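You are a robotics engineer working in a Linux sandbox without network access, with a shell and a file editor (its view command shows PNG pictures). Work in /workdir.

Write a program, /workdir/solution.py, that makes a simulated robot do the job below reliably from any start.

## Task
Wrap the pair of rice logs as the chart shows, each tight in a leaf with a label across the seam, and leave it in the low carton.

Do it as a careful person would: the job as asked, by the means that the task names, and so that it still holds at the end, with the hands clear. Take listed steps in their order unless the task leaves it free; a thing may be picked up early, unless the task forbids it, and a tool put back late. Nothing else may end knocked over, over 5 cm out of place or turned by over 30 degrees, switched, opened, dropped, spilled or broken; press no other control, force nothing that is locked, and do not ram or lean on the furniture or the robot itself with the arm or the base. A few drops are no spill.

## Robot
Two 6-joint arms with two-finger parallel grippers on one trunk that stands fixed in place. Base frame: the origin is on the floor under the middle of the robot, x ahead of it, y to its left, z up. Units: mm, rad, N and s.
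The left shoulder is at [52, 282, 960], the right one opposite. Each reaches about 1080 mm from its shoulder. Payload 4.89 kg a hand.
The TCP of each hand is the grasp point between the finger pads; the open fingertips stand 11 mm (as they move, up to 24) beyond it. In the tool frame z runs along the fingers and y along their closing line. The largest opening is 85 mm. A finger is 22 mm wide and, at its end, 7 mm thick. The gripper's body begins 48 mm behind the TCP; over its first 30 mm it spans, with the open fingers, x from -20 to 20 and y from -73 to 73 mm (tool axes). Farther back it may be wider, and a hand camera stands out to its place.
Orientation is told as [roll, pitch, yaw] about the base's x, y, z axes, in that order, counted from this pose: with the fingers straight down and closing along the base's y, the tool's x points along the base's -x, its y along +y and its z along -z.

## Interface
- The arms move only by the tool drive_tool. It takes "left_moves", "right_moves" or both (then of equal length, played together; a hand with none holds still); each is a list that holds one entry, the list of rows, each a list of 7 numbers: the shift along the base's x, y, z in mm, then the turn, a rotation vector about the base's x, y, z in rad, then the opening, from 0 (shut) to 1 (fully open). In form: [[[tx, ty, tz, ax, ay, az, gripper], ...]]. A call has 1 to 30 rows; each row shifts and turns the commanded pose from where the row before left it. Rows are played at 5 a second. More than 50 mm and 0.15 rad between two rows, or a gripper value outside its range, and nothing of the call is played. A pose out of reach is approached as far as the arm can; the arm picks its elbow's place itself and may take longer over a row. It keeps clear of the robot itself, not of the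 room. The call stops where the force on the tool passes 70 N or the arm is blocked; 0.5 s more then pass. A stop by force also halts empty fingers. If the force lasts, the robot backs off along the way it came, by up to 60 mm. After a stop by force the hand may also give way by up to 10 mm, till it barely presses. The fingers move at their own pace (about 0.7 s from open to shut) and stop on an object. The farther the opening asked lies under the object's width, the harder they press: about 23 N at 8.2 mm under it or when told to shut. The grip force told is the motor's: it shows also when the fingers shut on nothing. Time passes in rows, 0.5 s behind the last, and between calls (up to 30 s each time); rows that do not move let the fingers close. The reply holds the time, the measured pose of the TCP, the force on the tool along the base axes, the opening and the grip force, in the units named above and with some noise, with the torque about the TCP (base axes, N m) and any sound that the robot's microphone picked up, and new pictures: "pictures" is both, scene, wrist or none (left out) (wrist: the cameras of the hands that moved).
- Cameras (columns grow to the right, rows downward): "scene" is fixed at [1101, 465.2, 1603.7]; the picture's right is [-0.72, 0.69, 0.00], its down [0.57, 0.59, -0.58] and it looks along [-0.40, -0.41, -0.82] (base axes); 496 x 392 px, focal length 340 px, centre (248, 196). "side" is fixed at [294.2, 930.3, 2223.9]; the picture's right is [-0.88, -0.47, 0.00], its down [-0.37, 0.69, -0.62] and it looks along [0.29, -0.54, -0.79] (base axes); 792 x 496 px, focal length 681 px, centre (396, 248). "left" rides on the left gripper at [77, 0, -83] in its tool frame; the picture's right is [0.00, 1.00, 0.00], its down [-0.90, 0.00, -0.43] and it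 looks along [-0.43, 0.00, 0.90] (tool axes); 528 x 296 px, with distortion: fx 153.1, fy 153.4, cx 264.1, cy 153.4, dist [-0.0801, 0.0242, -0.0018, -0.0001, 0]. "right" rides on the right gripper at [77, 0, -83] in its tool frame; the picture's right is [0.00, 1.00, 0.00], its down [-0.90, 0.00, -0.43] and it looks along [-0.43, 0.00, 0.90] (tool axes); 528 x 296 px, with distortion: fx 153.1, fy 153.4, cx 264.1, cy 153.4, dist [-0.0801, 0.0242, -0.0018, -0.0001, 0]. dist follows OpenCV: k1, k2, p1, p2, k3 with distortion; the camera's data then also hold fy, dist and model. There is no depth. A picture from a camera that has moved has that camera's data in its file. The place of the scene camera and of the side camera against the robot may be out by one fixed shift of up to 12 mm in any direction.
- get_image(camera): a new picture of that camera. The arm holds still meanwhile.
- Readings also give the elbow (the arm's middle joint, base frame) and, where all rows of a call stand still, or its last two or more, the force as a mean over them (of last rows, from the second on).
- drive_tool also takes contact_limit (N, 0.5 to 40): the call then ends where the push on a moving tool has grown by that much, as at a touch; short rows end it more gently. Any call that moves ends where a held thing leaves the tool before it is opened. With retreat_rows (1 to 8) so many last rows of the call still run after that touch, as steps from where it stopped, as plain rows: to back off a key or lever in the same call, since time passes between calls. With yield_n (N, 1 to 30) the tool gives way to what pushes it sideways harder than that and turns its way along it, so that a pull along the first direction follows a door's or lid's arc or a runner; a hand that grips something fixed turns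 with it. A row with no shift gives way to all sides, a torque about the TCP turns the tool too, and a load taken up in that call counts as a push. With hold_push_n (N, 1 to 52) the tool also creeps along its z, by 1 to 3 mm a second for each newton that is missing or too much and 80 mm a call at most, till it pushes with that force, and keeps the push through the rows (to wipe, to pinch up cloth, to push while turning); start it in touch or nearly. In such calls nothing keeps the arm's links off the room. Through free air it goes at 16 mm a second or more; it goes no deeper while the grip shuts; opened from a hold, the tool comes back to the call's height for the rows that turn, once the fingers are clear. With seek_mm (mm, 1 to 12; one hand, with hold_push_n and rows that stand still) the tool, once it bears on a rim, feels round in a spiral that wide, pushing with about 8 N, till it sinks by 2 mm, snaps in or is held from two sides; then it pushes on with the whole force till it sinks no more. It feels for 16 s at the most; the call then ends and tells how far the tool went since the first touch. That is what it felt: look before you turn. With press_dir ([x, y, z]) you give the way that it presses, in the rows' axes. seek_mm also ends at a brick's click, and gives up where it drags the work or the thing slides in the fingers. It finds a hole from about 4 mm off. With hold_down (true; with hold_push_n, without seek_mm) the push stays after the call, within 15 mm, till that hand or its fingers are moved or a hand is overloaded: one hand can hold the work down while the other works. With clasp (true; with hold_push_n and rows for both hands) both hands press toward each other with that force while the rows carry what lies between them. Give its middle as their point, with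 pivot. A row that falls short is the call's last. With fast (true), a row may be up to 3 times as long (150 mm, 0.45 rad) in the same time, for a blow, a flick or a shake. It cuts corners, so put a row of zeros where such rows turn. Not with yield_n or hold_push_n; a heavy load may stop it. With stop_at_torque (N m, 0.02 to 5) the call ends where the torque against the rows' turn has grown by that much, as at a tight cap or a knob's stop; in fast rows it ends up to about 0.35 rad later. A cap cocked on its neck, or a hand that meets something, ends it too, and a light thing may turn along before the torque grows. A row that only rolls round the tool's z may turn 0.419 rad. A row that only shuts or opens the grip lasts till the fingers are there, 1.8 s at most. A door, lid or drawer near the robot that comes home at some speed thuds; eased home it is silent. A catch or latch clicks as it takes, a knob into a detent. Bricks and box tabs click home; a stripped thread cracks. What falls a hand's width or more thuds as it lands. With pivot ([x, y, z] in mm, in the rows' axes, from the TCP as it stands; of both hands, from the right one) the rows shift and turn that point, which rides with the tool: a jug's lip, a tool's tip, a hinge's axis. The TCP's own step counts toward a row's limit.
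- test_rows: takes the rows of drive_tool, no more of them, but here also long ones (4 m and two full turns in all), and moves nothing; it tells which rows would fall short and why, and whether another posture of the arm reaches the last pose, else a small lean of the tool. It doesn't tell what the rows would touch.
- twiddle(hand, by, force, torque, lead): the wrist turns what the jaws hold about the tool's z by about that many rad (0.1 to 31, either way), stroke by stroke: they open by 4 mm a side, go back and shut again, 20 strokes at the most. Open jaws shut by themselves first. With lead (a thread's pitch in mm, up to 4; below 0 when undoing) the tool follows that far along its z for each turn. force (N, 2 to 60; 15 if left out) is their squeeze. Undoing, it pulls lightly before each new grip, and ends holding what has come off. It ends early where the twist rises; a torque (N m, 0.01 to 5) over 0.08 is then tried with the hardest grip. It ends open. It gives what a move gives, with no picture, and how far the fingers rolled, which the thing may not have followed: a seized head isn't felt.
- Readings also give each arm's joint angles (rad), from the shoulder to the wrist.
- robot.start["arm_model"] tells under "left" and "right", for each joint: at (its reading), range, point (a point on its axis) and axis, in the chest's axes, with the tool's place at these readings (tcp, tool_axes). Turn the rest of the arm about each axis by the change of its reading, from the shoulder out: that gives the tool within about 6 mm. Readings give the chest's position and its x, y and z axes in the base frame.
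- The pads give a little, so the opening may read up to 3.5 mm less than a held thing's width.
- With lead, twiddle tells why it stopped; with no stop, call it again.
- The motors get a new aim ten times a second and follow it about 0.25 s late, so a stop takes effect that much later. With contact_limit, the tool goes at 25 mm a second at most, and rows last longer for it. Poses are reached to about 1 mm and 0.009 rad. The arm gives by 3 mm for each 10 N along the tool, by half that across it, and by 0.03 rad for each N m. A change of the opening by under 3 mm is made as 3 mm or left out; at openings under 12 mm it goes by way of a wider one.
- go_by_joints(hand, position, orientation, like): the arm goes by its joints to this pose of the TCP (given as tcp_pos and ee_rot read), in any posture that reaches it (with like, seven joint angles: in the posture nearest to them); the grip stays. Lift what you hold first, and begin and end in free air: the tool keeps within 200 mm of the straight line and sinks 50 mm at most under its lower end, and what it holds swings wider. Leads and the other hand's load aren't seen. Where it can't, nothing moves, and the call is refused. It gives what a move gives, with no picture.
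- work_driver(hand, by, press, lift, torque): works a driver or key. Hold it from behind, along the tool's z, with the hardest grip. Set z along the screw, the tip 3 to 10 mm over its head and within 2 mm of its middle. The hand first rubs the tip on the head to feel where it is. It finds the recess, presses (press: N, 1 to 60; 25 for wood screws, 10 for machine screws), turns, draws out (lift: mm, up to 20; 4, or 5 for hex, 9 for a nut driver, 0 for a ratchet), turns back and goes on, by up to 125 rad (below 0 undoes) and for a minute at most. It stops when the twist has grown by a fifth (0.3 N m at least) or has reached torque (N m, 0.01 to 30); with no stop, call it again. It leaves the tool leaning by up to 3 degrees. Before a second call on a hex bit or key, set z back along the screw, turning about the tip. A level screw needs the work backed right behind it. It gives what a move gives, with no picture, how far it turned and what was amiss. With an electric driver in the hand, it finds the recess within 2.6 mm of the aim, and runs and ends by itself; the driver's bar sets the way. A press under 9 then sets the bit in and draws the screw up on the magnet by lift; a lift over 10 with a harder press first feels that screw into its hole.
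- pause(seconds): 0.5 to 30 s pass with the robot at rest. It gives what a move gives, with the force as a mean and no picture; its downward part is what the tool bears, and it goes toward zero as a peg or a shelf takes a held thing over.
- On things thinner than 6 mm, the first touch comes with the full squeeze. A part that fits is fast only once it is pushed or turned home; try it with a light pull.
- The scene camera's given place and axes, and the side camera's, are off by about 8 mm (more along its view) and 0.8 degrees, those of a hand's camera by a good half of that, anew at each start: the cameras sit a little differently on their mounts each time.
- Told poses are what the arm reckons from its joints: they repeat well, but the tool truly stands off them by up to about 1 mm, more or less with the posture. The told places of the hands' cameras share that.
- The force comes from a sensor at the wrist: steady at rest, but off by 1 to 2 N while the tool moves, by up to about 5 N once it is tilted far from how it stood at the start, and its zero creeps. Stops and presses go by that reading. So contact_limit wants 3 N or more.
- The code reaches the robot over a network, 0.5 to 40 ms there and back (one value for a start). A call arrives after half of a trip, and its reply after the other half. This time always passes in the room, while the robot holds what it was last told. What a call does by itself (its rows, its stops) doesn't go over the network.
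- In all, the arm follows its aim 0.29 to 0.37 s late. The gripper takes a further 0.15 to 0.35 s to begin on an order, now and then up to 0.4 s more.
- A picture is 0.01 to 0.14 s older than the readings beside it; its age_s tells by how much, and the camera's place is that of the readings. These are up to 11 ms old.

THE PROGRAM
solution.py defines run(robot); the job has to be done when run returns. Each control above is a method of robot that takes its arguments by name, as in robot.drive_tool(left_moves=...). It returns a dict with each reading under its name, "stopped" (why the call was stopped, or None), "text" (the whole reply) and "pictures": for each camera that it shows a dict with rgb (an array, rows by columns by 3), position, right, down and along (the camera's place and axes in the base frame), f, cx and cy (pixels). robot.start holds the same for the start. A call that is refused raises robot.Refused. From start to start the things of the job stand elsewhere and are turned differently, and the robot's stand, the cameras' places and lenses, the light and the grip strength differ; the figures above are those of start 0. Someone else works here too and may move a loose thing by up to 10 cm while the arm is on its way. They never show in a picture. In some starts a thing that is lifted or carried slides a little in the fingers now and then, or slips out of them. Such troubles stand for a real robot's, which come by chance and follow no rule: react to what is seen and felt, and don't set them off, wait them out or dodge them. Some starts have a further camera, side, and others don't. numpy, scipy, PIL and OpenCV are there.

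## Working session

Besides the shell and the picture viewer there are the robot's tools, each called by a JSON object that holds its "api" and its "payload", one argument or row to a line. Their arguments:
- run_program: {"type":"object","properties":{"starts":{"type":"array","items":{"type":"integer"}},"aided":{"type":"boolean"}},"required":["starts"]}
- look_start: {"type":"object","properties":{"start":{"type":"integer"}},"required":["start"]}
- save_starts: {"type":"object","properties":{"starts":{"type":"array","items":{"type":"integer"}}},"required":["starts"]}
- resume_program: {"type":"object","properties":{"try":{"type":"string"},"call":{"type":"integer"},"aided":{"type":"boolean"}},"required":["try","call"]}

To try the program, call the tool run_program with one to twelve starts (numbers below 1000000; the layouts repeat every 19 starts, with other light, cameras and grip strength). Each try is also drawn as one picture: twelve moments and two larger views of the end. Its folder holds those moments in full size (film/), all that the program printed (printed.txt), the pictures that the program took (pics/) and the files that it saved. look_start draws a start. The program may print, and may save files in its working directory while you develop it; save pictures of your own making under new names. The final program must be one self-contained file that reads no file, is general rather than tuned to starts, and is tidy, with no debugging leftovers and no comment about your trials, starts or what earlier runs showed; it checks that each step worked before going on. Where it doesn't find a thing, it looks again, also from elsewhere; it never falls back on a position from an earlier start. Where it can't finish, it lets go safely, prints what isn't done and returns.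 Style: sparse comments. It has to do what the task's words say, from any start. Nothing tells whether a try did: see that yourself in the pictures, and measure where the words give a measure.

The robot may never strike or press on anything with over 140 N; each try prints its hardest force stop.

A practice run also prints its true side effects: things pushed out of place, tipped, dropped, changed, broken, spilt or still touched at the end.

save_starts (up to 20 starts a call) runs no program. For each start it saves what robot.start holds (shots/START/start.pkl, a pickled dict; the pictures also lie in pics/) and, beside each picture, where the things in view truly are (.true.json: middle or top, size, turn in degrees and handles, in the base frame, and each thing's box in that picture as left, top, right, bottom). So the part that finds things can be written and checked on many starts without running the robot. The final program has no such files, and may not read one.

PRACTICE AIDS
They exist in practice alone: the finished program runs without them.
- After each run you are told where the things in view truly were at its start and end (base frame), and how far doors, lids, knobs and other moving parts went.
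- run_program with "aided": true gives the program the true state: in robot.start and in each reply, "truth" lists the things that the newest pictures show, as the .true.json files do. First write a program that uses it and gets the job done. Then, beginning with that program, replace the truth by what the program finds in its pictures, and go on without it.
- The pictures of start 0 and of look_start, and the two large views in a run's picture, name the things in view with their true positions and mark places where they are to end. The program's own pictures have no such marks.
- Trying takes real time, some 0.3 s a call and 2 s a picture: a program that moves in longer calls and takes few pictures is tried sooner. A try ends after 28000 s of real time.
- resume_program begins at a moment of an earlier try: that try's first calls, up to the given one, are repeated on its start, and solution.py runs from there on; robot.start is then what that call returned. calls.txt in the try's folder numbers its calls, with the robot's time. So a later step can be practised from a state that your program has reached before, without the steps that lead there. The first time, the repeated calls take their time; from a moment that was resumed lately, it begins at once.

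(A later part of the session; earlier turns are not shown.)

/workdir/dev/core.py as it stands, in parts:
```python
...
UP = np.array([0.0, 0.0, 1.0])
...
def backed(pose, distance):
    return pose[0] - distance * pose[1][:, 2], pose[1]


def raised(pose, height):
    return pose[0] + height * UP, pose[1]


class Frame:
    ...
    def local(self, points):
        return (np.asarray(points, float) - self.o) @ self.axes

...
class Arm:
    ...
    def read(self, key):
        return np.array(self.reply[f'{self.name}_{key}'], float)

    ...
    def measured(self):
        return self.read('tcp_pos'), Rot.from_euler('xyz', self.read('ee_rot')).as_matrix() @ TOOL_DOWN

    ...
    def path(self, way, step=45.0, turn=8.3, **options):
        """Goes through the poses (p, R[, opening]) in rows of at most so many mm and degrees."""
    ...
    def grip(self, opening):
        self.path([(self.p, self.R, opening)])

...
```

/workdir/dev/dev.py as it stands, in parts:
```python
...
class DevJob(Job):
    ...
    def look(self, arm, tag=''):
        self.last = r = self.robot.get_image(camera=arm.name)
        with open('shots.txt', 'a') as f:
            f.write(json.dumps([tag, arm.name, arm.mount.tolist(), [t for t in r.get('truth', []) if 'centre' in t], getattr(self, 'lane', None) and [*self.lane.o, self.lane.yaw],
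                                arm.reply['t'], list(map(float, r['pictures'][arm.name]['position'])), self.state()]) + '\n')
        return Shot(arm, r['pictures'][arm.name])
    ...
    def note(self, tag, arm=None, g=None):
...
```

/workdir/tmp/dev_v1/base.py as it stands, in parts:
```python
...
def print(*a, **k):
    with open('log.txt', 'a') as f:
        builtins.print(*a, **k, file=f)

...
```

```bash
cd /workdir; cat dev/job.py
```

```text
# ---------------------------------------------------------------- poses

OVERHANG = 20.0
LOG_ON_LEAF = 111.0 - LEAF_LENGTH / 2
FOLD_DEPTH, GRIP_DEPTH = 2.8, 4.3
FLAT, STROKE = 14.7, (-26, 19)

# The front and rear fingertips' way over the log, ahead of its axis and above the board.
FOLD = [((-46, 40), (-62, 30)), ((-40, 42), (-78, 20)), ((-32, 42), (-88, 12)), ((-10, 42), (-64, 8.5)), ((2, 41), (-48, 7)),
        ((6, 40), (-35, 7)), ((9, 38), (-24, 7)), ((13, 34), (-18.5, 7)), ((17, 28), (-18.5, 8.5)), ((19.5, 21), (-19, 11))]

# Places along the lane in which a roll is wound, mm.
TUCK_X, REST_X, LABEL_TIP_X, END_X = -22.0, -46.0, 38.0, 32.0


def finger_pose(frame, a, h, tilt, opening, b=0.0, finger=1, camera=-1):
    """Puts the inner tip of the forward finger (1), or the point between the tips (0), at (a, b, h).

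    The fingers close along u and point forward by tilt; the camera is on the left (1) or right (-1).
    """
    R = rot(frame.v, -tilt) @ tool_axes(-UP, camera * frame.v)
    return frame.at(a, b, h) - R[:, 2] * tip_length(opening) - R[:, 1] * camera * finger * opening / 2, R, opening


def roll_pose(frame, x=0.0, up=0.0, turn=0.0, depth=FOLD_DEPTH):
    """Holds a roll by its sides at x, so far up, turned forward by turn, the tips depth past its axis."""
    return finger_pose(frame, x - depth * sin(turn), 17.3 + up - depth * cos(turn), -turn, 35.0, finger=0)[:2]


def watch_pose(roll, turn=0.0):
    return roll_pose(roll.moved(0, -15), 20 + 45 * sin(turn), 45 * cos(turn), turn)


def press_pose(leaf, a, h, lean):
    """Fingertips at a height over the leaf, side by side across it."""
    R = tool_axes(leaf.u * sin(lean) - UP * cos(lean), -leaf.u)
    return leaf.at(a, 0, h + 11 * abs(sin(lean))) - tip_length(44) * R[:, 2], R


def log_pose(log, tilt, up=0.0):
    """Holds the log by its ends."""
    R = tool_axes(log.u * sin(tilt) - UP * cos(tilt), -log.u)
    return log.at(0, 0, LOG_WIDTH / 2 + up) - (8.5 + tilt / 10) * R[:, 2], R


def pinch_pose(holder, place, skew, back=0.0):
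    """Pinches the top of the label at that place, or stands so far back from it."""
    R = tool_axes(holder.u * cos(LABEL_SLOPE) - UP * sin(LABEL_SLOPE), holder.v) @ rot((0, 1, 0), -skew)
    return holder.world(on_plate(7 - back, place)) - tip_length(0) * R[:, 2], R


def label_pose(lane, x, h, skew):
    """Shut fingertips at (x, h) that point back along the lane and hold a label glue up."""
    R = finger_pose(lane, x, h, -55, 0, finger=0, camera=1)[1] @ rot((0, 1, 0), -skew)
    return lane.at(x, 0, h + 11 * sin(skew) * cos(55)) - tip_length(0) * R[:, 2], R


def leaned(pose, axis, angle, pivot):
    turn = rot(axis, angle)
    return pivot + turn @ (pose[0] - pivot), turn @ pose[1]


def within_reach(arm, make, angles=np.arange(0, 36, 1.0), spare=6):
    """The first angle at which the arm reaches all the poses that make gives."""
    for angle in angles:
        if arm.spare(*make(angle)) >= spare:
            return angle
    raise Trouble('out of reach')


# ---------------------------------------------------------------- the job

def lies_on(log, leaf):
    a, b, h = leaf.local(log.o)
    return abs(a) < 65 and abs(b) < 22 and abs(h) < 5


def well_laid(log, leaf):
    a, b, _ = leaf.local(log.o)
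    return abs(a - LOG_ON_LEAF) < 3.5 and abs(b) < 6 and abs(wrap(log.yaw - leaf.yaw, 180)) < 5


class Job:
    def __init__(self, robot):
        self.robot = robot
        self.left, self.right = Arm(robot, 'left'), Arm(robot, 'right')
        self.packed = {}
        self.skew = None

    def note(self, tag, arm=None, lane=None):
        pass

    # Looking

    def look(self, arm, tag=''):
        return Shot(arm, self.robot.get_image(camera=arm.name)['pictures'][arm.name])

    def find(self, arm, name, spot, first, target):
        """What spot finds from the first pose or, failing that, from other sides."""
        distance = np.linalg.norm(first[0] - target) + 40
        for pose in (first, arm.view(target, distance, 35), arm.view(target, distance, -35, 10)):
            arm.travel(pose, over=None if np.linalg.norm(pose[0] - arm.p) < 130 else CRUISE_Z, opening=FULL_OPEN)
            found = spot(self.look(arm, name))
            if found:
                return found
        raise Trouble(f'the {name} is not in sight')

    def calibrate(self, arm, overview, leaves):
        """Fits the hand camera's mount to the leaves as seen from several sides."""
        shots = [overview]
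        for roll in (-85, 0, 85):
            arm.travel(arm.view((leaves[0].o + leaves[1].o) / 2, 130, roll, 10, 25), over=None)
            shots.append(self.look(arm, 'cal'))
        leaves, fitting = align(shots, leaves, leaf_outline, LEAFY, (12, 6, 3, 2), calibrate=True)
        self.note('cal %.2f' % fitting)
        if fitting < 0.5:
            raise Trouble('the views of the leaves do not agree')
        return leaves

    def survey(self):
        def pair(shot):
            leaves = spot_leaves(shot)
            return (shot, leaves) if len(leaves) == 2 else None
        left, right = self.left, self.right
        right.park()
        overview, leaves = self.find(left, 'pair of leaves', pair, left.view(WORK_SPOT, 280), WORK_SPOT)
        leaves = self.calibrate(left, overview, leaves)
        guess = leaves[0].toward(leaves[1], 0.5).moved(BOARD[0] / 2 + OVERHANG - LEAF_LENGTH / 2)
        self.board = spot_board(overview, guess) or guess
        self.note('board %s %.1f fit %.2f' % (guess.local(self.board.o), self.board.yaw - guess.yaw, spot_board.fit))
        left.park()
        pose = right.view(PACKING_SPOT, 290, 0, 15)
        right.travel(pose, opening=FULL_OPEN)
        self.calibrate(right, self.look(right, 'survey'), leaves)
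        self.carton = self.find(right, 'carton', lambda shot: spot_carton(shot, self.board), pose, PACKING_SPOT)
        self.holder = self.find(right, 'label holder', spot_blue, pose, PACKING_SPOT)
        self.see_holder()
        right.park()

    def take_stock(self, spot, name):
        """Looks over the board and the tray."""
        middle = self.board.at(-20, 110)
        return self.find(self.left, name, spot, self.left.view(middle, 270), middle)

    def see_holder(self):
        arm = self.right
        for _ in range(3):
            target = self.holder.world(on_plate(31, 0)) + 90 * self.holder.u
            arm.path([raised(arm.pose, max(0, 920 - arm.p[2]))])
            holder, self.labels = self.find(arm, 'next label', lambda shot: spot_holder(shot, self.holder),
                                            arm.view(target, 70, 0, 15), target)
            moved, self.holder = holder.distance(self.holder), holder
            if moved < 25:
                break

    def see_bed(self, arm, leaf):
        """The leaf as it lies now, and the log on it."""
        def spot(shot):
            logs = spot_logs(shot, leaf, (-110, 130), (-90, 90))
            found = min(spot_leaves(shot, logs), key=leaf.distance, default=leaf)
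            (seen,), fitting = align([shot], [found.facing(leaf.yaw) if found.distance(leaf) < 50 else leaf], leaf_outline, LEAFY)
            self.note('bed fit %.2f' % fitting)
            if logs and fitting > 0.35:
                return seen, align([shot], [min(logs, key=seen.distance)], log_outline, RICY, (5, 3))[0][0]
        return self.find(arm, 'leaf with its log', spot, arm.view(leaf.at(20), 100), leaf.at(20))

    def see_roll(self, guess, turn=0.0):
        """The roll near the guess, and the picture of it."""
        def spot(shot):
            if spot_logs(shot, guess, (-70, 70), (-60, 60)):
                raise Trouble('the leaf has come open')
            roll = spot_roll(shot, guess)
            return roll and (roll, shot)
        roll, shot = self.find(self.left, 'roll', spot, self.left.reachable(*watch_pose(guess, turn)), guess.o)
        self.note('roll', roll, shot)
        return roll, shot

    # The log on its leaf

    def lay_log(self, log, leaf):
        arm, bed = self.left, leaf.moved(LOG_ON_LEAF)
        if not on_board(self.board, bed.o, 30):
            bed = leaf.moved(-LOG_ON_LEAF)
        bed = bed.facing(0)
        tilt = within_reach(arm, lambda t: (raised(log_pose(log, t), 75), raised(log_pose(bed, t), 75)))

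        def spot(shot):
            found = min(spot_logs(shot, log, (-130, 130), (-130, 130)), key=log.distance, default=None)
            return found and align([shot], [supported(shot, self.board, found)], log_outline, RICY, (5, 3))[0][0]

        for _ in range(4):
            seen = self.find(arm, 'log', spot, raised(log_pose(log, tilt), 70), log.o)
            moved, log = seen.distance(log), seen
            if moved < 12:
                break
        pose = log_pose(log, tilt)
        arm.travel(raised(pose, 38), over=None, opening=72)
        arm.feel(pose, 6, 3)
        arm.clamp(54, 62); self.note('log', arm)
        pose = log_pose(bed, tilt, 0.7)
        arm.path([raised(arm.pose, 12)], step=12)
        arm.travel(raised(pose, 20), over=pose[0][2] + 20)
        arm.path([raised(pose, 8)], step=12)
        arm.feel(pose, 4, 6)
        arm.grip(70)
        arm.path([raised(pose, 25), (*raised(pose, 60), FULL_OPEN)], step=25)

    def at_edge(self, leaf):
        a, b, _ = self.board.local(leaf.at(-LEAF_LENGTH / 2))
        return abs(a + BOARD[0] / 2 + OVERHANG) < 8 and abs(b) < 85 and abs(wrap(leaf.yaw - self.board.yaw)) < 8

    def drag_leaf(self, leaf, log):
        """Presses on the leaf beside the log and draws both to the board's near edge."""
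        arm, ahead = self.left, leaf.local(log.o)[0]
        if ahead < 0 and abs(wrap(leaf.yaw + 180 - self.board.yaw)) < 125:
            leaf, ahead = leaf.moved(0, 0, 180), -ahead
        home = self.board.moved(LEAF_LENGTH / 2 - BOARD[0] / 2 - OVERHANG, 65)
        spots = [a for a in range(-40, 71, 2) if abs(a - ahead) > 36 and on_board(self.board, leaf.at(a), 14)]
        if not spots:
            raise Trouble('the leaf has slid off the board')
        a = min(spots, key=abs)
        way = [leaf.toward(home, t) for t in np.linspace(0, 1, 13)]
        lean = within_reach(arm, lambda lean: [press_pose(frame, a, 10, lean) for frame in way])
        arm.travel(arm.reachable(*press_pose(leaf, a, 45, lean)), over=None, opening=44)
        arm.path([press_pose(leaf, a, 8, lean)], step=20)
        arm.feel(press_pose(leaf, a, -4, lean), 3, 8); self.note('press', arm)
        h = max(arm.p[2] - press_pose(leaf, a, 0, lean)[0][2], -3)
        arm.path([press_pose(frame, a, h, lean) for frame in way], step=8); self.note('dragged', arm)
        arm.path([arm.reachable(*raised(arm.pose, 50))], step=20)
        return home

    def make_bed(self, leaf, log):
        """Gets the leaf to hang over the board's edge with the log across it."""
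        for _ in range(5):
            if not lies_on(log, leaf) or self.at_edge(leaf) and not well_laid(log, leaf):
                self.lay_log(log, leaf)
            elif not self.at_edge(leaf):
                leaf = self.drag_leaf(leaf, log)
            leaf, log = self.see_bed(self.left, leaf)
            self.note('bed %s %.1f' % (leaf.local(log.o)[:2], wrap(log.yaw - leaf.yaw, 180)))
            if self.at_edge(leaf) and well_laid(log, leaf):
                return leaf, log
        raise Trouble('the log does not stay in its place on the leaf')

    # Rolling up

    def pinch_skew(self):
        """How far askew the fingers must take the next label to reach it."""
        return within_reach(self.right, lambda skew: [pinch_pose(self.holder, self.labels[0], skew, back) for back in (0, 50)])

    def choose_lane(self, tucker):
        """Where on the board, and which way, to roll: within reach and off any other leaf. Also the reach to spare."""
        options, skew = [], self.pinch_skew()
        limit = max([-BOARD[1] / 2] + [self.board.local(leaf.o)[1] + 44 for leaf in self.spare_leaves])
        for a, b, yaw in itertools.product(range(-36, 5, 4), range(12, 85, 8), range(-124, -84, 3)):
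            lane = Frame(self.board.at(a, b), yaw)
            corners = self.board.local(lane.moved(5).world(box(116, 66, 0)))
            room = min(BOARD[0] / 2 - np.abs(corners[:, 0]).max(), BOARD[1] / 2 - corners[:, 1].max(),
                       corners[:, 1].min() - limit)
            if room < 0 or abs(self.right.roll_of(*label_pose(lane, 150, 100, skew))) > 168:
                continue
            spare = min(self.left.spare(roll_pose(lane, -10, 30, -40), roll_pose(lane, END_X + 15, 0, 25), roll_pose(lane, END_X, 30)),
                        tucker.spare(roll_pose(lane, 85, 85), roll_pose(lane, 2, 23, 65), roll_pose(lane, 0, 30)))
            options.append((min(spare, 30) + min(room, 15), lane, spare))
        if not options:
            raise Trouble('there is no room to roll')
        return max(options, key=lambda option: option[0])[1:]

    def plan_fold(self, leaf):
        """The hand that folds this leaf, and the lane."""
        plans = []
        for arm in (self.left, self.right) if self.skew is None else (self.left,):
            lane, spare = self.choose_lane(arm)
            plans.append((min(spare, arm.spare(roll_pose(leaf, LOG_ON_LEAF)), 10), arm, lane))
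        self.note('spare %s' % [(round(p[0]), p[1].name) for p in plans])
        return max(plans, key=lambda plan: plan[0])[1:]

    def fold(self, arm, leaf, log):
        """Lifts the leaf's overhanging end with a fingertip, takes it over the log and pinches it to both sides."""
        edge = leaf.moved(-LEAF_LENGTH / 2)
        s = edge.local(log.o)[0] - 0.5

        def at(*where):
            return finger_pose(edge, *where)

        def tips(front, rear):
            gap = np.subtract(front, rear)
            return at(s + front[0], front[1], heading(gap), np.hypot(*gap))

        arm.travel(at(-30, 40, 45, 0), over=None, opening=0)
        arm.path([at(-15, -12, 45, 0), at(3, -13, 45, 0), at(12, 3, 48, 0), at(34, 9, 48, 0), at(48, 24, 42, 0),
                  at(s - 50, 36, 32, 0)], step=10)
        arm.path([tips(*pair) for pair in FOLD[:3]], step=8)
        arm.path([tips(*pair) for pair in FOLD[3:5]], step=6, turn=4.6)
        arm.path([tips(*pair) for pair in FOLD[5:8]], step=3, turn=4.6); self.note('hung', arm, edge.moved(s))
        tilt = within_reach(arm, lambda tilt: [roll_pose(edge, s, 0, -tilt)], spare=1)
        arm.path([tips(*pair) for pair in FOLD[8:] if heading(np.subtract(*pair)) > tilt]
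                 + [(*roll_pose(edge, s, -0.6, -tilt), 39)], step=4, turn=4.6)
        arm.clamp(33, 39); self.note('fold', arm, edge.moved(s))

    def lift_fold(self, arm, leaf):
        arm.path([arm.reachable(arm.p + 10 * leaf.u + up * UP, arm.R) for up in (30, 70)], step=15)
        arm.travel(roll_pose(self.lane, 85, 85), over=None, turn=4); self.note('hung', arm, self.lane)

    def tuck(self, arm):
        """Lays the folded leaf down in the lane so that the long end trails ahead and the short end goes under the log."""
        def at(*where):
            return roll_pose(self.lane, *where)
        arm.path([at(85, 70), at(62, 63), at(44, 56, 3), at(27, 47, 16), at(15, 39, 38), at(7, 31, 56), at(2, 23, 65),
                  at(1, 14, 62)], step=8, turn=5.7); self.note('hung', arm, self.lane)
        arm.path([at(0, 8, 54), at(-3, 3.5, 46), at(-6, -0.3, 37)], step=2)
        arm.path([at(TUCK_X, -0.3, 37)], step=3); self.note('drawn', arm, self.lane)
        arm.grip(42)
        clear = arm.p + 10 * UP + 14 * self.lane.u, arm.R
        arm.path([(arm.p + 3 * UP + self.lane.u, arm.R), clear, backed(clear, 25)], step=6)

    def roll_up(self, leaf, log):
        leaf, log = self.make_bed(leaf, log)
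        arm, self.lane = self.plan_fold(leaf)
        self.note('lane %s %.0f %s' % (self.board.local(self.lane.o)[:2], self.lane.yaw, arm.name))
        if arm is self.right:
            self.left.park()
            leaf, log = self.see_bed(arm, leaf)
        self.fold(arm, leaf, log)
        self.lift_fold(arm, leaf)
        self.tuck(arm)
        if arm is self.right:
            arm.park()
        return self.lane.moved(TUCK_X + 5)

    def take(self, roll, turn):
        arm, pose = self.left, roll_pose(roll, 0, 0, turn, GRIP_DEPTH)
        arm.travel(backed(pose, 36), over=None, opening=46)
        arm.feel(pose, 7, 2.5)
        arm.clamp(33.3, 41); self.note('take', arm)

    def turn(self, start, end, turns):
        """Turns the held roll between two angles while it goes from one frame to the other."""
        count = int(max(abs(turns[1] - turns[0]) / 7, start.distance(end) / 6)) + 1
        self.left.path([roll_pose(start.toward(end, t), 0, 0, np.interp(t, (0, 1), turns), GRIP_DEPTH)
                        for t in np.linspace(0, 1, count + 1)[1:]])

    def release(self, arm):
        arm.grip(44)
        arm.path([backed(arm.pose, 30)], step=15)

    def stroke(self, roll, goal, turns=STROKE, aside=0.0):
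        """Rolls on by one of the log's flats, holding the roll so far from its middle. Tells where to look for it."""
        if abs(wrap(roll.yaw - goal.yaw)) < 4:
            roll = Frame(roll.o, goal.yaw)
        try:
            self.take(roll.moved(0, -aside), turns[0])
            self.turn(roll.moved(0, -aside), goal.moved(0, -aside), turns)
        except Trouble as trouble:
            print('A stroke failed:', trouble)
            goal = Frame((*self.left.p[:2], BOARD_Z), roll.yaw).moved(0, aside)
        self.release(self.left)
        return goal

    def tighten(self, roll):
        """Rolls on until half a label's length of leaf is left, and draws the roll back from the label's place."""
        rest = self.lane.moved(REST_X)
        for _ in range(7):
            roll, shot = self.see_roll(roll)
            tail = tail_of(shot, roll)
            if tail > 70:
                raise Trouble('the leaf has come open')
            if tail > 27:
                roll = self.stroke(roll, Frame(roll.at(FLAT), self.lane.yaw) if tail > 27 + FLAT else rest)
            elif roll.distance(rest) > 8:
                roll = self.stroke(roll, rest, (0, 0))
            else:
                return roll
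        raise Trouble('the roll does not turn')

    # The label

    def fetch_label(self):
        arm = self.right
        self.see_holder()
        skew = self.pinch_skew()

        def at(back):
            return pinch_pose(self.holder, self.labels[0], skew, back)

        arm.travel(at(50), over=920, opening=20)
        arm.path([at(20)], step=20)
        arm.feel(at(0), 6, 2)
        arm.grip(0); self.note('label skew %.0f' % skew, arm)
        face = self.holder.u * sin(LABEL_SLOPE) + UP * cos(LABEL_SLOPE)
        peeled = at(-12)[0] + 32 * face
        arm.path([arm.reachable(peeled + d * face, arm.R) for d in (0, 25)], step=8)
        self.labels, self.skew = self.labels[1:] or self.labels, skew

    def put_label(self, roll):
        """Holds the label on the board, glue up, sets the seam down on it and rolls on."""
        left, right, lane = self.left, self.right, self.lane
        if self.skew is None:
            self.fetch_label()
        right.travel(label_pose(lane, LABEL_TIP_X + 90, 120, self.skew), over=960)
        right.path([label_pose(lane, LABEL_TIP_X + d, h, self.skew) for d, h in ((60, 60), (40, 40), (15, 15), (0, 7.5))], step=15)
        roll, shot = self.see_roll(roll)
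        label = spot_label(shot, lane.moved(LABEL_TIP_X - 55))
        self.note('laid', label, shot)
        if label is None:
            self.skew = None
            raise Trouble('the label does not lie on the board')
        start, end = label.moved(5), label.moved(10.5)
        self.take(roll, STROKE[0])
        left.path([roll_pose(roll, 0, 50, -33, GRIP_DEPTH), roll_pose(start, 19, 50, -33, GRIP_DEPTH)], step=12)
        left.path([roll_pose(start, d, h, -33, GRIP_DEPTH) for d, h in ((18, 36), (0, 0.3))], step=4)
        self.labelled, self.skew = True, None
        self.note('landed', left, lane)
        self.turn(start, end, (-33, -16))
        right.path([raised(right.pose, 4)])
        right.grip(14)
        right.path([(right.p + 20 * lane.u + 8 * UP, right.R)], step=2)
        right.path([(right.p + 100 * lane.u + 80 * UP, right.R)])
        self.release(left)
        right.park()
        return end

    def wind(self, roll):
        """Rolls on until the label is wound on and lies on top. The fingers keep beside it while its glue is bare."""
        for _ in range(14):
            roll, shot = self.see_roll(roll, 16)
            turn = label_turn(shot, roll)
            if abs(turn) < 25:
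                return roll
            goal = self.lane.moved(min(END_X, self.lane.local(roll.o)[0] + FLAT))
            roll = self.stroke(roll, goal, aside=28.5 if turn == 180 else 0)
        raise Trouble('the label does not come up')

    # The carton

    def carry(self, roll, goal, aim=None):
        """Takes the roll to the goal, which aim may correct from the view above it."""
        def pose(frame, lean):
            return leaned(roll_pose(frame, 0, 0, 0, 5.0), frame.u, lean, frame.at(0, 0, 17))
        roll = roll.facing(-90)
        arm = max((self.left, self.right), key=lambda arm: min(arm.spare(pose(roll, 0), pose(goal, 0)), 10))
        lean = within_reach(arm, lambda lean: [raised(pose(frame, lean), 45) for frame in (roll, goal)])
        self.note('carry %s %.0f' % (arm.name, lean))
        if arm is self.right:
            self.left.park()
            roll = self.find(arm, 'roll', lambda shot: spot_roll(shot, roll), arm.reachable(*watch_pose(roll)), roll.o)
        here = pose(roll, lean)
        arm.travel(backed(here, 38), over=None, opening=48)
        arm.feel(here, 7, 2.5)
        arm.clamp(33.3, 41); self.note('take', arm)
        arm.path([raised(here, 12)], step=12)
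        over = pose(goal, lean)[0][2] + TABLE_Z + CARTON[2] + 18 - goal.o[2]
        arm.travel(raised(pose(goal, lean), over - pose(goal, lean)[0][2]), over=over)
        there = pose(aim(self.look(arm, 'aim')) if aim else goal, lean)
        arm.travel(raised(there, over - there[0][2]), over=None)
        arm.feel(there, 4, 6)
        arm.grip(44)
        arm.path([backed(arm.pose, 30), arm.reachable(*raised(there, 70))], step=20)
        return arm

    def place(self, side):
        """Where a roll is to lie in the carton."""
        carton = self.carton.facing(-90, 90)
        return Frame(carton.at(27 * side, 0, CARTON_Z - TABLE_Z), carton.yaw)

    def pack(self, roll):
        side = -1 if 1 in self.packed else 1

        def aim(shot):
            (near,), fitting = align([shot], [self.carton], carton_outline, BROWNISH, (6, 3, 2))
            self.note('aim %s %.2f' % (self.carton.local(near.o), fitting))
            self.carton = near if fitting > 0.3 else spot_carton(shot, self.board) or self.carton
            return self.place(side)

        arm = self.carry(roll, self.place(side), aim)
        place = self.place(side)
        roll, shot = self.find(arm, 'packed roll', lambda shot: (lambda roll: roll and (roll, shot))(spot_roll(shot, place, 16)),
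                               arm.reachable(*raised(watch_pose(place), 25)), place.o)
        self.note('packed %s %s' % (place.local(roll.o), label_turn(shot, roll)), None, place)
        if abs(label_turn(shot, roll)) > 45:
            self.carry(roll, self.lane)
            raise Trouble('the label is not up')
        self.packed[side] = roll
        if arm is self.right:
            arm.park()

    # The whole

    def let_go(self):
        """Sets down what the hands hold, but for a label, and takes them up."""
        for arm in (self.right, self.left):
            try:
                if arm.holding:
                    arm.feel(raised(arm.pose, TABLE_Z + 20 - arm.p[2]), 4, np.inf)
                if arm.width > 25 or arm is self.right and self.skew is None:
                    arm.grip(min(FULL_OPEN, arm.width + 10))
                if arm.p[2] < CRUISE_Z:
                    arm.path([backed(arm.pose, 30)], step=15)
                    arm.path([arm.reachable(*raised(arm.pose, 50))], step=25)
            except Stopped:
                pass
        self.right.park(0 if self.skew is not None else FULL_OPEN)

    def wrap_log(self, leaves_left):
        """Takes one log to a roll with its seam beside the label's place, from whatever state it is in."""
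        def spot(shot):
            logs = [supported(shot, self.board, log) for log in spot_logs(shot, Frame((0, 0, TRAY_Z), 0), (560, 975), (-200, 700))]
            leaves = spot_leaves(shot, logs)
            if len(leaves) < leaves_left:
                roll = spot_loose_roll(shot, self.board, self.packed.values())
                return roll and (leaves, None, roll)
            leaves = align([shot], leaves, leaf_outline, LEAFY)[0]
            return logs and (leaves, min(logs, key=lambda log: (-log.o[2], log.o[0])), None)

        leaves, log, roll = self.take_stock(spot, 'log')
        if log:
            self.spare_leaves = leaves[1:]
            roll = self.roll_up(leaves[0].facing(self.board.yaw - 30), log)
        return self.tighten(roll.facing(self.lane.yaw))

    def find_roll(self):
        """Finds the labelled roll, wherever it has come to lie, and brings it to the lane."""
        def spot(shot):
            return spot_loose_roll(shot, self.board, self.packed.values())
        try:
            roll = self.take_stock(spot, 'roll')
            roll = self.see_roll(roll.facing(self.lane.yaw))[0]
        except Trouble:
            self.left.park()
            roll = self.find(self.right, 'roll', spot, self.right.view(self.carton.o, 200), self.carton.o)
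        if abs(roll.o[2] - BOARD_Z) < 5 and roll.distance(self.lane) < 55 and abs(wrap(roll.yaw - self.lane.yaw)) < 20:
            return roll
        self.right.park()
        self.carry(roll, self.lane)
        self.right.park()
        return self.lane

    def make_roll(self, leaves_left):
        self.labelled = False
        for _ in range(6):
            try:
                roll = self.find_roll() if self.labelled else self.put_label(self.wrap_log(leaves_left))
                return self.pack(self.wind(roll))
            except Trouble as trouble:
                print('Trying again:', trouble)
                self.note('trouble', None, getattr(self, 'lane', None))
                self.let_go()
        raise Trouble('too many tries')

    def run(self):
        self.survey()
        for leaves_left in (2, 1):
            self.make_roll(leaves_left)
        self.left.park()
```

```bash
cd /workdir; cat dev/dev.py dev/dbg.py dev/mk.sh dev/sum.py dev/pick.py dev/res.py dev/mont.py dev/short.sh dev/out.sh; ls runs | tail -30
```

```text
import json
np.set_printoptions(precision=1, suppress=True, linewidth=200)
_path = Arm.path
def traced(self, way, *a, **k):
    import inspect
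    stop = None
    try:
        _path(self, way, *a, **k)
    except Stopped as e:
        stop = str(e); raise
    finally:
        p, R = self.measured()
        with open('trace.txt', 'a') as f:
            f.write(json.dumps([self.name, [s.function for s in inspect.stack()[1:4]], self.reply['t'], way[-1][0].round(1).tolist(), (p - way[-1][0]).round(1).tolist(),
                                Rot.from_matrix(R @ way[-1][1].T).as_rotvec(degrees=True).round(1).tolist(), self.read('ft_force').tolist(), self.width, float(self.read('gripper_force')), stop]) + '\n')
Arm.path = traced
class DevJob(Job):
    last = {}
    def look(self, arm, tag=''):
        self.last = r = self.robot.get_image(camera=arm.name)
        with open('shots.txt', 'a') as f:
            f.write(json.dumps([tag, arm.name, arm.mount.tolist(), [t for t in r.get('truth', []) if 'centre' in t], getattr(self, 'lane', None) and [*self.lane.o, self.lane.yaw],
                                arm.reply['t'], list(map(float, r['pictures'][arm.name]['position'])), self.state()]) + '\n')
        return Shot(arm, r['pictures'][arm.name])
    def state(self):
        def lit(v):
            if isinstance(v, Frame): return 'Frame(%s, %r)' % (v.o.tolist(), float(v.yaw))
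            if isinstance(v, dict): return '{%s}' % ', '.join('%r: %s' % (k, lit(x)) for k, x in v.items())
            if isinstance(v, list): return '[%s]' % ', '.join(map(lit, v))
            return repr(v.item() if hasattr(v, 'item') else v)
        return lit({k: v for k, v in vars(self).items() if k not in ('robot', 'left', 'right', 'last')})
    def note(self, tag, arm=None, g=None):
        s = tag
        if tag == 'roll':
            roll, shot, g = arm, g, self.lane
            s += ' %s yaw %.1f tail %d turn %d fit %.2f %.2f' % (g.local(roll.o)[:2], roll.yaw - g.yaw, tail_of(shot, roll), label_turn(shot, roll), *spot_roll.fit)
        elif tag == 'laid':
            label, g = arm, self.lane
            s += ' %s fit %.2f %.2f' % (label and (g.local(label.o)[:2], round(label.yaw - g.yaw, 1)), *spot_label.fit)
        elif arm:
            s += ' t%.0f Fz%.0f w%.1f g%.0f' % (arm.reply['t'], arm.read('ft_force')[2], arm.width, arm.read('gripper_force'))
        if g is None or 'truth' not in self.robot.start:
            return print(s)
        if tag in ('fold', 'drawn', 'landed', 'hung', 'trouble'):
            self.look(arm or self.left, 'dbg')
        r = self.last
        f = lambda c, d: '(%.0f/%.0f h%.0f b%.0f)' % (g.local(c)[0], g.local(d)[0], (g.local(c)[2] + g.local(d)[2]) / 2, (g.local(c)[1] + g.local(d)[1]) / 2)
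        many = tag.startswith('packed')
        near = lambda name: [t for t in sorted(truth(r, name), key=lambda t: np.linalg.norm(np.array(t['centre']) - g.at(10)))[:1 + many] if np.linalg.norm(np.array(t['centre']) - g.o) < 150]
        s += ' |'
        for t in near('leaf'):
            c = t['own_corners']
            s += ' in' + f(c[1], c[2]) + ' out' + f(c[0], c[3]) + ' top %.0f' % (t['top_z'] - g.o[2])
        for t in near('log'):
            s += ' log(%.0f %.0f h%.0f)' % tuple(g.local(t['centre'])) + ' box %.0f' % (t['foot_top_z'][1] - t['foot_top_z'][0])
        for t in near('sticky label'):
            c = t['own_corners']
            s += ' label' + f(c[0], c[1]) + f(c[2], c[3])
        print(s)

def run(robot):
    try:
        DevJob(robot).run()
        print('DONE')
    except Exception:
        import traceback
        print(traceback.format_exc()[-700:])

import builtins
def print(*a, **k):
    with open('log.txt', 'a') as f:
        builtins.print(*a, **k, file=f)

def truth(r, name):
    return [t for t in r.get('truth', []) if name in t['name'] and 'centre' in t]
#!/bin/bash
cd /workdir; cat dev/core.py dev/vis.py dev/job.py dev/dbg.py ${1:-dev/dev.py} > solution.py
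import sys, re, glob
for d in sorted(glob.glob(f'runs/{sys.argv[1]}_start*'), key=lambda d: int(d.split('start')[1])):
    L = open(d + '/printed.txt').read().split('\n') + sum((open(f).read().split('\n') for f in glob.glob(d + '/log.txt')), [])
    out, last = [], ''
    for l in L:
        l = re.sub(r'\s+', ' ', l).replace('[ ', '[')
        if l.startswith('roll'):
            m = re.search(r'tail (\d+) turn (-?\d+)', l); last = 'r%s/%s' % m.groups(); last = last.replace('/180', '')
            out.append(last)
        elif l.startswith('landed'):
            m = re.search(r'out\((-?\d+)/(-?\d+).*label\(.*\)\((-?\d+)/', l)
            out.append('lap%d' % ((int(m[1]) + int(m[2])) / 2 - int(m[3])) if m else 'landed')
        elif l.startswith('packed'): out.append('PACKED' + l[6:l.index('|') if '|' in l else None])
        elif l.startswith('lane'): out.append('\n    ' + l.split()[-1])
        elif re.match(r'Try|A stroke|DONE|Not|.*Error|.*Trouble|.*Stopped', l): out.append('<' + l[:110] + '>')
    print(d[5:], '(%d)' % (int(d.split('start')[1]) % 19), *out)
import sys, glob, json
# usage: pick.py RUN START tag  -> lists picture files with that tag and time
d = f'runs/{sys.argv[1]}_start{sys.argv[2]}'
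fs = sorted((f for f in glob.glob(d + '/pics/*.png') if '/000_' not in f), key=lambda f: int(f.split('/')[-1].split('_')[0]))
print(' '.join('%s@%.0f:%s' % (json.loads(l)[0].replace(' ', '_')[:6], json.loads(l)[5], f.split('/')[-1][:-4].replace('_left', 'l').replace('_right', 'r')) for l, f in zip(open(d + '/shots.txt'), fs) if len(sys.argv) < 4 or float(sys.argv[3]) <= json.loads(l)[5] <= float(sys.argv[4])))
# usage: res.py RUN START t body.py : builds a resume script with the job's state at time t
import sys, json, subprocess
d = f'runs/{sys.argv[1]}_start{sys.argv[2]}'; t = float(sys.argv[3])
S = [json.loads(l) for l in open(d + '/shots.txt')]; S0 = [s for s in S if s[5] <= t + 0.01]
mounts = {s[1]: s[2] for s in S}
calls = [l.split() for l in open(d + '/calls.txt')]
print('call', [c for c in calls if float(c[1]) <= t + 0.01][-1])
lane = [s[4] for s in S if s[5] >= t - 0.01 and s[4]][0]
head = f'''
def run(robot):
    job = DevJob(robot); job.lane = g = Frame({lane[:3]}, {lane[3]}); left, right = job.left, job.right
    left.mount, right.mount = np.array({mounts['left']}), np.array({mounts['right']})
    vars(job).update({S0[-1][7] if len(S0[-1]) > 7 else {}})
    for arm in (left, right):
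        if arm.holding: arm.opening = 33.3
'''
open('tmp/d.py', 'w').write(open('dev/dev.py').read() + head + ''.join('    ' + l for l in open(sys.argv[4])))
subprocess.run(['dev/mk.sh', 'tmp/d.py'])
import sys, cv2, glob, numpy as np
# usage: mont.py out scale cols files...
out, sc, cols = sys.argv[1], float(sys.argv[2]), int(sys.argv[3])
ims=[]
for f in sys.argv[4:]:
    crop=None
    if ':' in f:
        f,c=f.split(':'); crop=list(map(int,c.split(',')))
    im=cv2.imread(f)
    if crop: im=im[crop[1]:crop[3],crop[0]:crop[2]]
    im=cv2.resize(im,None,fx=sc,fy=sc,interpolation=cv2.INTER_CUBIC)
    cv2.putText(im,'/'.join(f.split('/')[-3::2]),(4,14),0,0.45,(0,0,255),1)
    ims.append(im)
h=max(i.shape[0] for i in ims); w=max(i.shape[1] for i in ims)
ims=[cv2.copyMakeBorder(i,0,h-i.shape[0]+2,0,w-i.shape[1]+2,0) for i in ims]
while len(ims)%cols: ims.append(np.zeros_like(ims[0]))
cv2.imwrite(out,np.vstack([np.hstack(ims[i:i+cols]) for i in range(0,len(ims),cols)]))
#!/bin/bash
dev/out.sh $1 | sed -E 's/^hung t[0-9]* //; s/ fit [0-9.]+ [0-9.]+//; s/Fz-?[0-9]+ //; s/ yaw / y/; s/turn 180 //; s/\( +/(/g; s/\[ +/[/; s/  +/ /g' | egrep -v "^(cal|board|bed fit|log t|spare|take|laid|aim|label skew| )" | cut -c1-175
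#!/bin/bash
for d in $(ls -d runs/$1_start* | sort -V); do echo "== $d"; cat $d/printed.txt; cat $(find $d -name log.txt) </dev/null; done
026_start224
026_start228
027_start210
027_start211
027_start224
027_start228
028_start224
029_start224
030_start224
031_start224
032_start304
032_start305
032_start306
032_start307
032_start308
032_start309
032_start310
032_start311
032_start312
032_start313
033_start305
034_start211
034_start314
034_start315
034_start317
034_start318
034_start319
034_start320
034_start321
034_start322
```

```bash
cd /workdir; python3 dev/sum.py 034 | cut -c1-500
```

```text
034_start211 (2) 
    left r32 r18 r19 lap25 r16 r14 r16 r12 r13/-103 r14/-55 r16/0 PACKED [-0.8 -0.1 0. ] 0  
    right r37 r20 r20 lap32 r21 r14 r13 r12/-110 r12/-63 r13/0 PACKED [-0. -2.2 0. ] 0  <DONE>
034_start314 (10) <Trying again: stopped in row 1 (left hand): the held thing left the tool; the commanded pose is now the measur> <Trying again: the left hand missed its grip> <Trying again: the left hand missed its grip> 
    left r43 r27 r27 r27 lap36 r28 r13 r14 r12/-110 r14/-52 r15/0 PACKED [-0.6 -0.1 0. ] 0  
    left r34 r21 r20 lap26 <Trying again: the leaf has come open> <Trying again: the roll is not in sight> <Trying again: the roll is not in sight> <Trying again: the roll is not in sight> <Trying again: the roll is not in sight> <Trying again: the roll is not in sight> < raise Trouble('too many tries')> <<run_path>.Trouble: too many tries>
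034_start315 (11) 
    left r35 r22 r22 lap25 r19 r14 r14 r13 r90/0 PACKED [0.1 0.4 0. ] 0  
    left r35 r23 r22 lap25 r18 r14 r14 r12 r14/-64 r13/0 PACKED [1.3 1.9 0. ] 0  <DONE>
034_start317 (13) 
    left r40 r20 r19 lap30 r19 r14 r15 r13 r12/-60 r14/0 PACKED [2.6 -0.2 0. ] 0  
    right r33 r18 r19 lap25 r15 r17 r15 r17 r12 r14/-61 r12/0 PACKED [-0.7 -0.1 0. ] 0  <DONE>
034_start318 (14) 
    left r29 r18 r19 lap24 r15 r14 r15 r12 r16/-60 r16/0 PACKED [-0.5 -1.8 0. ] 0  
    left r32 r18 r19 lap28 r16 r17 r17 <A stroke failed: stopped in row 7 (left hand): the held thing left the tool; the commanded pose is now the mea> r17 <A stroke failed: stopped in row 12 (left hand): the held thing left the tool; the commanded pose is now the me> r19 <A stroke failed: stopped in row 7 (left hand): the held thing left the tool; the commanded pose is now the mea> r19 <A stroke failed: stopped in row 12 (left hand): the held thing left the tool; the commanded pose is now the m
034_start319 (15) 
    left r34 r18 r18 lap24 r12 r13 r14 r12 r12/0 PACKED [-0.7 -0.9 0. ] 0  
    left r35 r19 r19 lap25 r14 r14 r13 r12/-103 r13/0 PACKED [1.3 -0.7 0. ] 0  <DONE>
034_start320 (16) <Trying again: stopped in row 5 (left hand): the force on the tool changed by as much as was asked; the command> 
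    left r38 r19 r19 lap26 r19 r14 r14 r12/-114 r14/-51 r14/0 PACKED [-0.1 -0.7 0. ] 0  
    right r39 r18 r19 lap31 r20 r14 r16 r13/-105 r14/-47 r15/0 PACKED [-0.8 -1.3 0. ] 0  <DONE>
034_start321 (17) 
    left r33 r21 r21 lap31 r17 r14 r13 r16 r12 r15/-57 r13/0 PACKED [1.9 1.8 0. ] 0  
    left r35 r20 r21 lap30 r17 r15 r14 r12/-96 r13/0 PACKED [0.3 0.3 0. ] 0  <DONE>
034_start322 (18) 
    left r32 r18 r18 lap25 r14 r14 r14 r13/-118 r14/-58 r14/0 PACKED [0.6 -0. 0. ] 0  
    left r31 r19 r19 lap35 r17 r14 r16 r12 r13/-60 r15/0 PACKED [1.8 0.6 0. ] 0  <DONE>
```

```bash
cd /workdir; sed -n '/^lane/,$p' runs/034_start314/log.txt | tail -32 | cut -c1-260; python3 dev/pick.py 034 314 330 480
```

```text
drawn t389 Fz5 w35.1 g17 | in(-29/-27 h1 b-0) out(7/13 h0 b6) top 39 log(-21 0 h18) box 45
roll [-21.7   2.9] yaw -0.3 tail 34 turn 180 fit 1.00 0.92 | in(-29/-27 h1 b-0) out(7/13 h0 b6) top 38 log(-17 1 h18) box 47
take t400 Fz7 w36.0 g19
roll [-47.1  -1.7] yaw 2.6 tail 21 turn 180 fit 1.00 0.92 | in(-66/-64 h12 b-4) out(-31/-26 h0 b2) top 36 log(-44 -3 h17) box 33
label skew 0 t418 Fz1 w1.3 g39
roll [-45.4  -0.8] yaw 2.8 tail 20 turn 180 fit 1.00 0.70 | in(-66/-64 h12 b-4) out(-31/-26 h0 b2) top 36 log(-44 -3 h17) box 33 label(45/45 h13 b-2)(-15/-14 h0 b-1)
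laid (array([-14.5,  -0.5]), np.float64(-1.4)) fit 1.00 1.00 | in(-66/-64 h12 b-4) out(-31/-26 h0 b2) top 36 log(-44 -3 h17) box 33 label(45/45 h13 b-2)(-15/-14 h0 b-1)
take t435 Fz3 w36.8 g25
landed t442 Fz4 w36.4 g23 | in(-26/-30 h12 b-2) out(11/10 h0 b1) top 37 log(-10 -2 h18) box 36 label(45/45 h12 b-2)(-16/-15 h0 b-1)
Trying again: the leaf has come open
trouble | in(-53/-70 h42 b15) out(64/53 h36 b-11) top 42 log(8 -2 h18) box 46 label(85/82 h61 b-19)(37/41 h20 b-9)
Trying again: the roll is not in sight
trouble | log(-63 20 h16) box 47
Trying again: the roll is not in sight
trouble | log(-63 20 h16) box 47
Trying again: the roll is not in sight
trouble | log(-63 20 h16) box 47
Trying again: the roll is not in sight
trouble | log(-63 20 h16) box 47
Trying again: the roll is not in sight
trouble | log(-63 20 h16) box 47
Traceback (most recent call last):
  File "solution.py", line 1296, in run
    DevJob(robot).run()
    ~~~~~~~~~~~~~~~~~^^
  File "solution.py", line 1223, in run
    self.make_roll(leaves_left)
    ~~~~~~~~~~~~~~^^^^^^^^^^^^^
  File "solution.py", line 1218, in make_roll
    raise Trouble('too many tries')
<run_path>.Trouble: too many tries

leaf_w@347:249l dbg@364:256l dbg@369:259l dbg@379:264l dbg@384:266l dbg@389:269l roll@395:273l roll@407:282l next_l@411:285r roll@430:295l dbg@442:301l roll@464:313l dbg@464:314l roll@469:321l roll@471:323l roll@474:325l roll@477:327l
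```

```bash
cd /workdir; d=runs/034_start314/pics; python3 dev/mont.py tmp/m.png 1.4 2 $d/295_left.png $d/301_left.png $d/313_left.png $d/321_left.png; python3 - <<'E'
import json
for l in open('/workdir/runs/034_start314/trace.txt'):
    r=json.loads(l)
    if 430<=r[2]<=470: print(r)
E
```

```text
['left', ['travel', 'find', 'see_roll'], 430.1, [833.3, 233.9, 847.7], [0.8, 0.2, 0.3], [-0.2, -0.3, 0.2], [0.5, -1.0, -0.6], 84.8, 0.1, None]
['left', ['travel', 'take', 'put_label'], 431.8, [854.4, 273.9, 831.7], [-0.2, -0.7, 0.2], [0.0, 0.1, -0.0], [1.0, -2.1, 0.6], 45.6, 0.2, None]
['left', ['feel', 'take', 'put_label'], 434.1, [852.4, 258.2, 799.3], [0.0, 0.7, -0.1], [0.1, 0.1, 0.1], [0.6, -1.5, 0.6], 45.6, 0.1, None]
['left', ['grip', 'clamp', 'take'], 435.4, [852.4, 258.2, 799.3], [-0.1, 0.4, 0.5], [-0.3, -0.2, 0.0], [1.5, -3.9, 3.3], 36.8, 24.7, None]
['left', ['put_label', 'make_roll', 'run'], 438.1, [843.6, 206.1, 848.2], [0.3, 0.5, -0.4], [0.1, 0.1, -0.2], [0.9, -1.6, -0.2], 36.4, 23.2, None]
['left', ['put_label', 'make_roll', 'run'], 441.6, [847.3, 224.7, 798.5], [0.7, -0.2, 0.8], [-0.1, 0.1, -0.3], [-0.7, -3.7, 3.6], 36.4, 23.0, None]
['left', ['turn', 'put_label', 'make_roll'], 442.9, [845.2, 214.3, 800.5], [0.4, 0.3, 1.2], [-0.2, -0.3, -0.2], [-0.4, -2.6, 4.2], 36.4, 24.0, None]
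['right', ['put_label', 'make_roll', 'run'], 443.8, [834.2, 148.1, 790.4], [0.1, 0.9, -0.4], [-0.0, -0.3, -0.2], [-1.7, 1.6, -1.2], 1.3, 39.1, None]
['right', ['grip', 'put_label', 'make_roll'], 446.0, [834.2, 148.1, 790.4], [-0.1, -0.1, 0.2], [-0.2, -0.3, -0.2], [-3.4, -2.3, 3.3], 14.0, 0.1, None]
['right', ['put_label', 'make_roll', 'run'], 448.9, [830.7, 128.4, 798.4], [0.1, 0.8, -0.8], [-0.0, -0.3, -0.2], [-2.1, -0.2, 0.5], 14.4, 0.1, None]
['right', ['put_label', 'make_roll', 'run'], 450.2, [813.3, 29.9, 878.4], [-0.0, 0.7, -0.9], [-0.4, -0.3, -0.0], [-2.9, -0.6, 0.6], 14.4, 0.0, None]
['left', ['grip', 'release', 'put_label'], 452.6, [845.2, 214.3, 800.5], [0.3, 0.3, 1.3], [-0.0, -0.3, -0.2], [0.4, -1.1, 0.4], 44.4, 0.1, None]
['left', ['release', 'put_label', 'make_roll'], 453.6, [846.9, 222.4, 829.3], [0.1, 1.5, -0.7], [0.2, 0.1, -0.0], [0.3, -1.1, -0.6], 44.4, 0.1, None]
['right', ['travel', 'park', 'put_label'], 462.0, [599.9, -435.1, 980.1], [0.3, 1.0, -1.5], [0.4, 0.1, 0.1], [0.1, -0.1, -0.1], 85.3, 0.0, None]
['left', ['travel', 'find', 'see_roll'], 463.7, [822.0, 174.9, 845.2], [1.0, 0.4, -0.7], [-0.0, 0.0, -0.2], [0.6, 0.9, -1.3], 85.3, 0.0, None]
['right', ['grip', 'let_go', 'make_roll'], 464.6, [600.2, -434.1, 978.6], [0.3, 0.2, 0.0], [0.0, 0.1, 0.1], [0.1, -0.3, -0.3], 85.3, 0.0, None]
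['left', ['grip', 'let_go', 'make_roll'], 465.5, [823.0, 175.3, 844.5], [0.1, 0.4, 0.0], [0.0, -0.0, 0.1], [0.7, 0.8, -1.3], 85.3, 0.1, None]
['left', ['let_go', 'make_roll', 'run'], 466.8, [821.4, 167.2, 873.3], [-0.9, 0.5, -0.1], [0.0, -0.0, 0.1], [0.1, 0.8, -0.2], 85.3, 0.2, None]
['left', ['let_go', 'make_roll', 'run'], 467.9, [821.4, 167.2, 923.3], [-0.6, 0.5, -0.0], [-0.1, 0.0, 0.1], [0.5, 0.5, -0.8], 85.3, 0.0, None]
['left', ['travel', 'find', 'take_stock'], 469.4, [837.9, 287.0, 1035.0], [-0.7, 0.4, -0.2], [0.1, 0.1, 0.0], [0.6, -0.5, 0.1], 85.3, 0.1, None]
```

View /workdir/tmp/m.png

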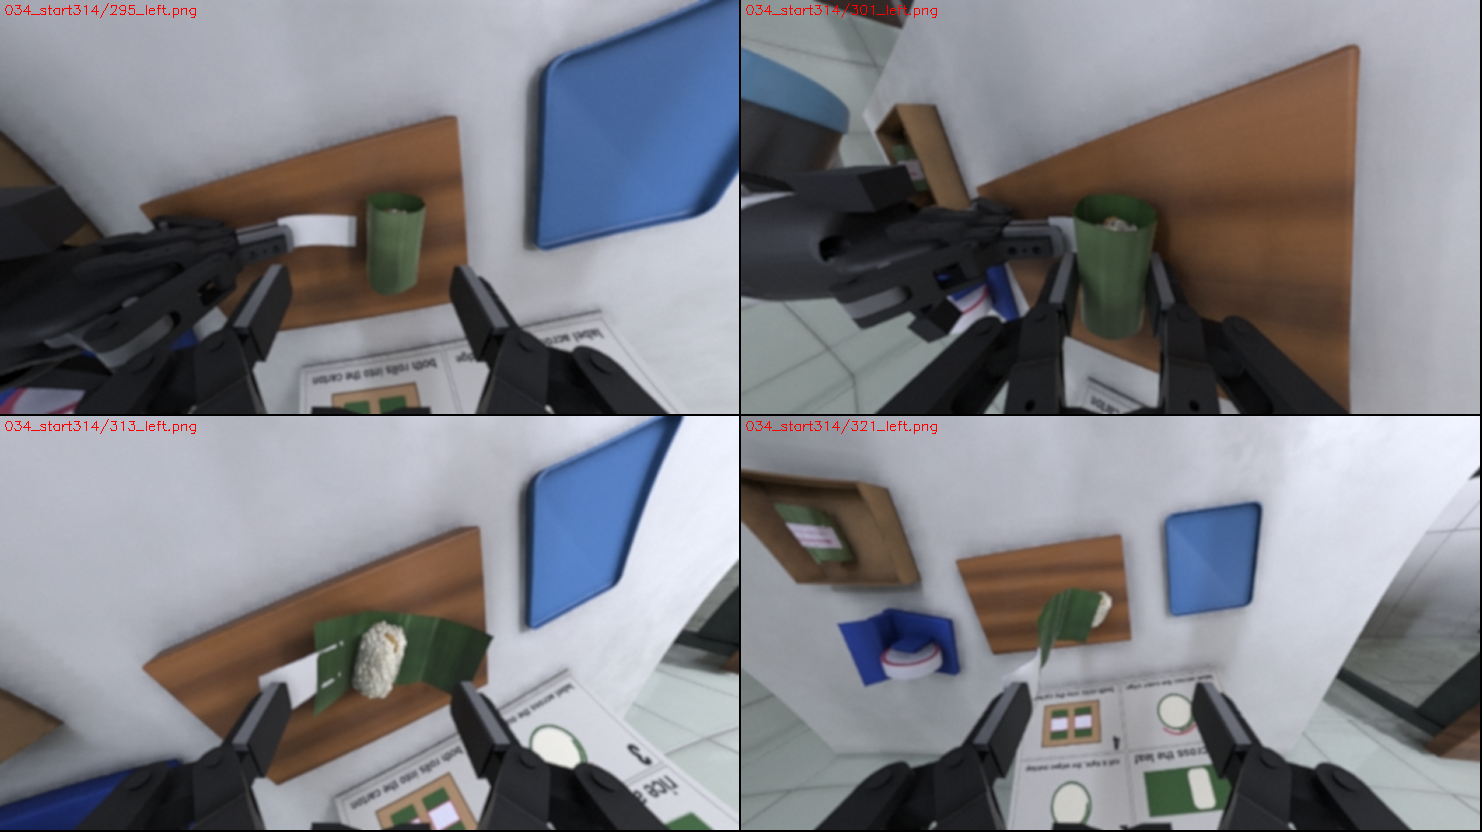

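```bash
cd /workdir; cat > tmp/body.py <<'E'
lane = g
def st(tag):
    job.look(left, 'dbg'); job.note(tag, left, lane)
    print('    right', lane.local(right.measured()[0]), right.width, right.read('ft_force'))
st('a')
right.path([raised(right.pose, 4)]); st('raised')
right.grip(14); st('open')
for i in range(10):
    right.path([(right.p + 2 * lane.u + 0.8 * UP, right.R)], step=2); st('pull%d' % i)
right.path([(right.p + 100 * lane.u + 80 * UP, right.R)]); st('away')
left.grip(44); st('left open')
left.path([backed(left.pose, 30)], step=15); st('left back')
E
python3 dev/res.py 034 314 442.9 tmp/body.py; grep -n " 44[0-9]\.\| 45[0-9]\." runs/034_start314/calls.txt | cut -c1-120
```

```text
call ['261', '442.9', 's', 'drive_tool']
259:259 441.6 s drive_tool
260:260 441.6 s get_image
261:261 442.9 s drive_tool
262:262 443.8 s drive_tool
263:263 446.0 s drive_tool
264:264 448.9 s drive_tool
265:265 450.2 s drive_tool
266:266 452.6 s drive_tool
267:267 453.6 s drive_tool
```

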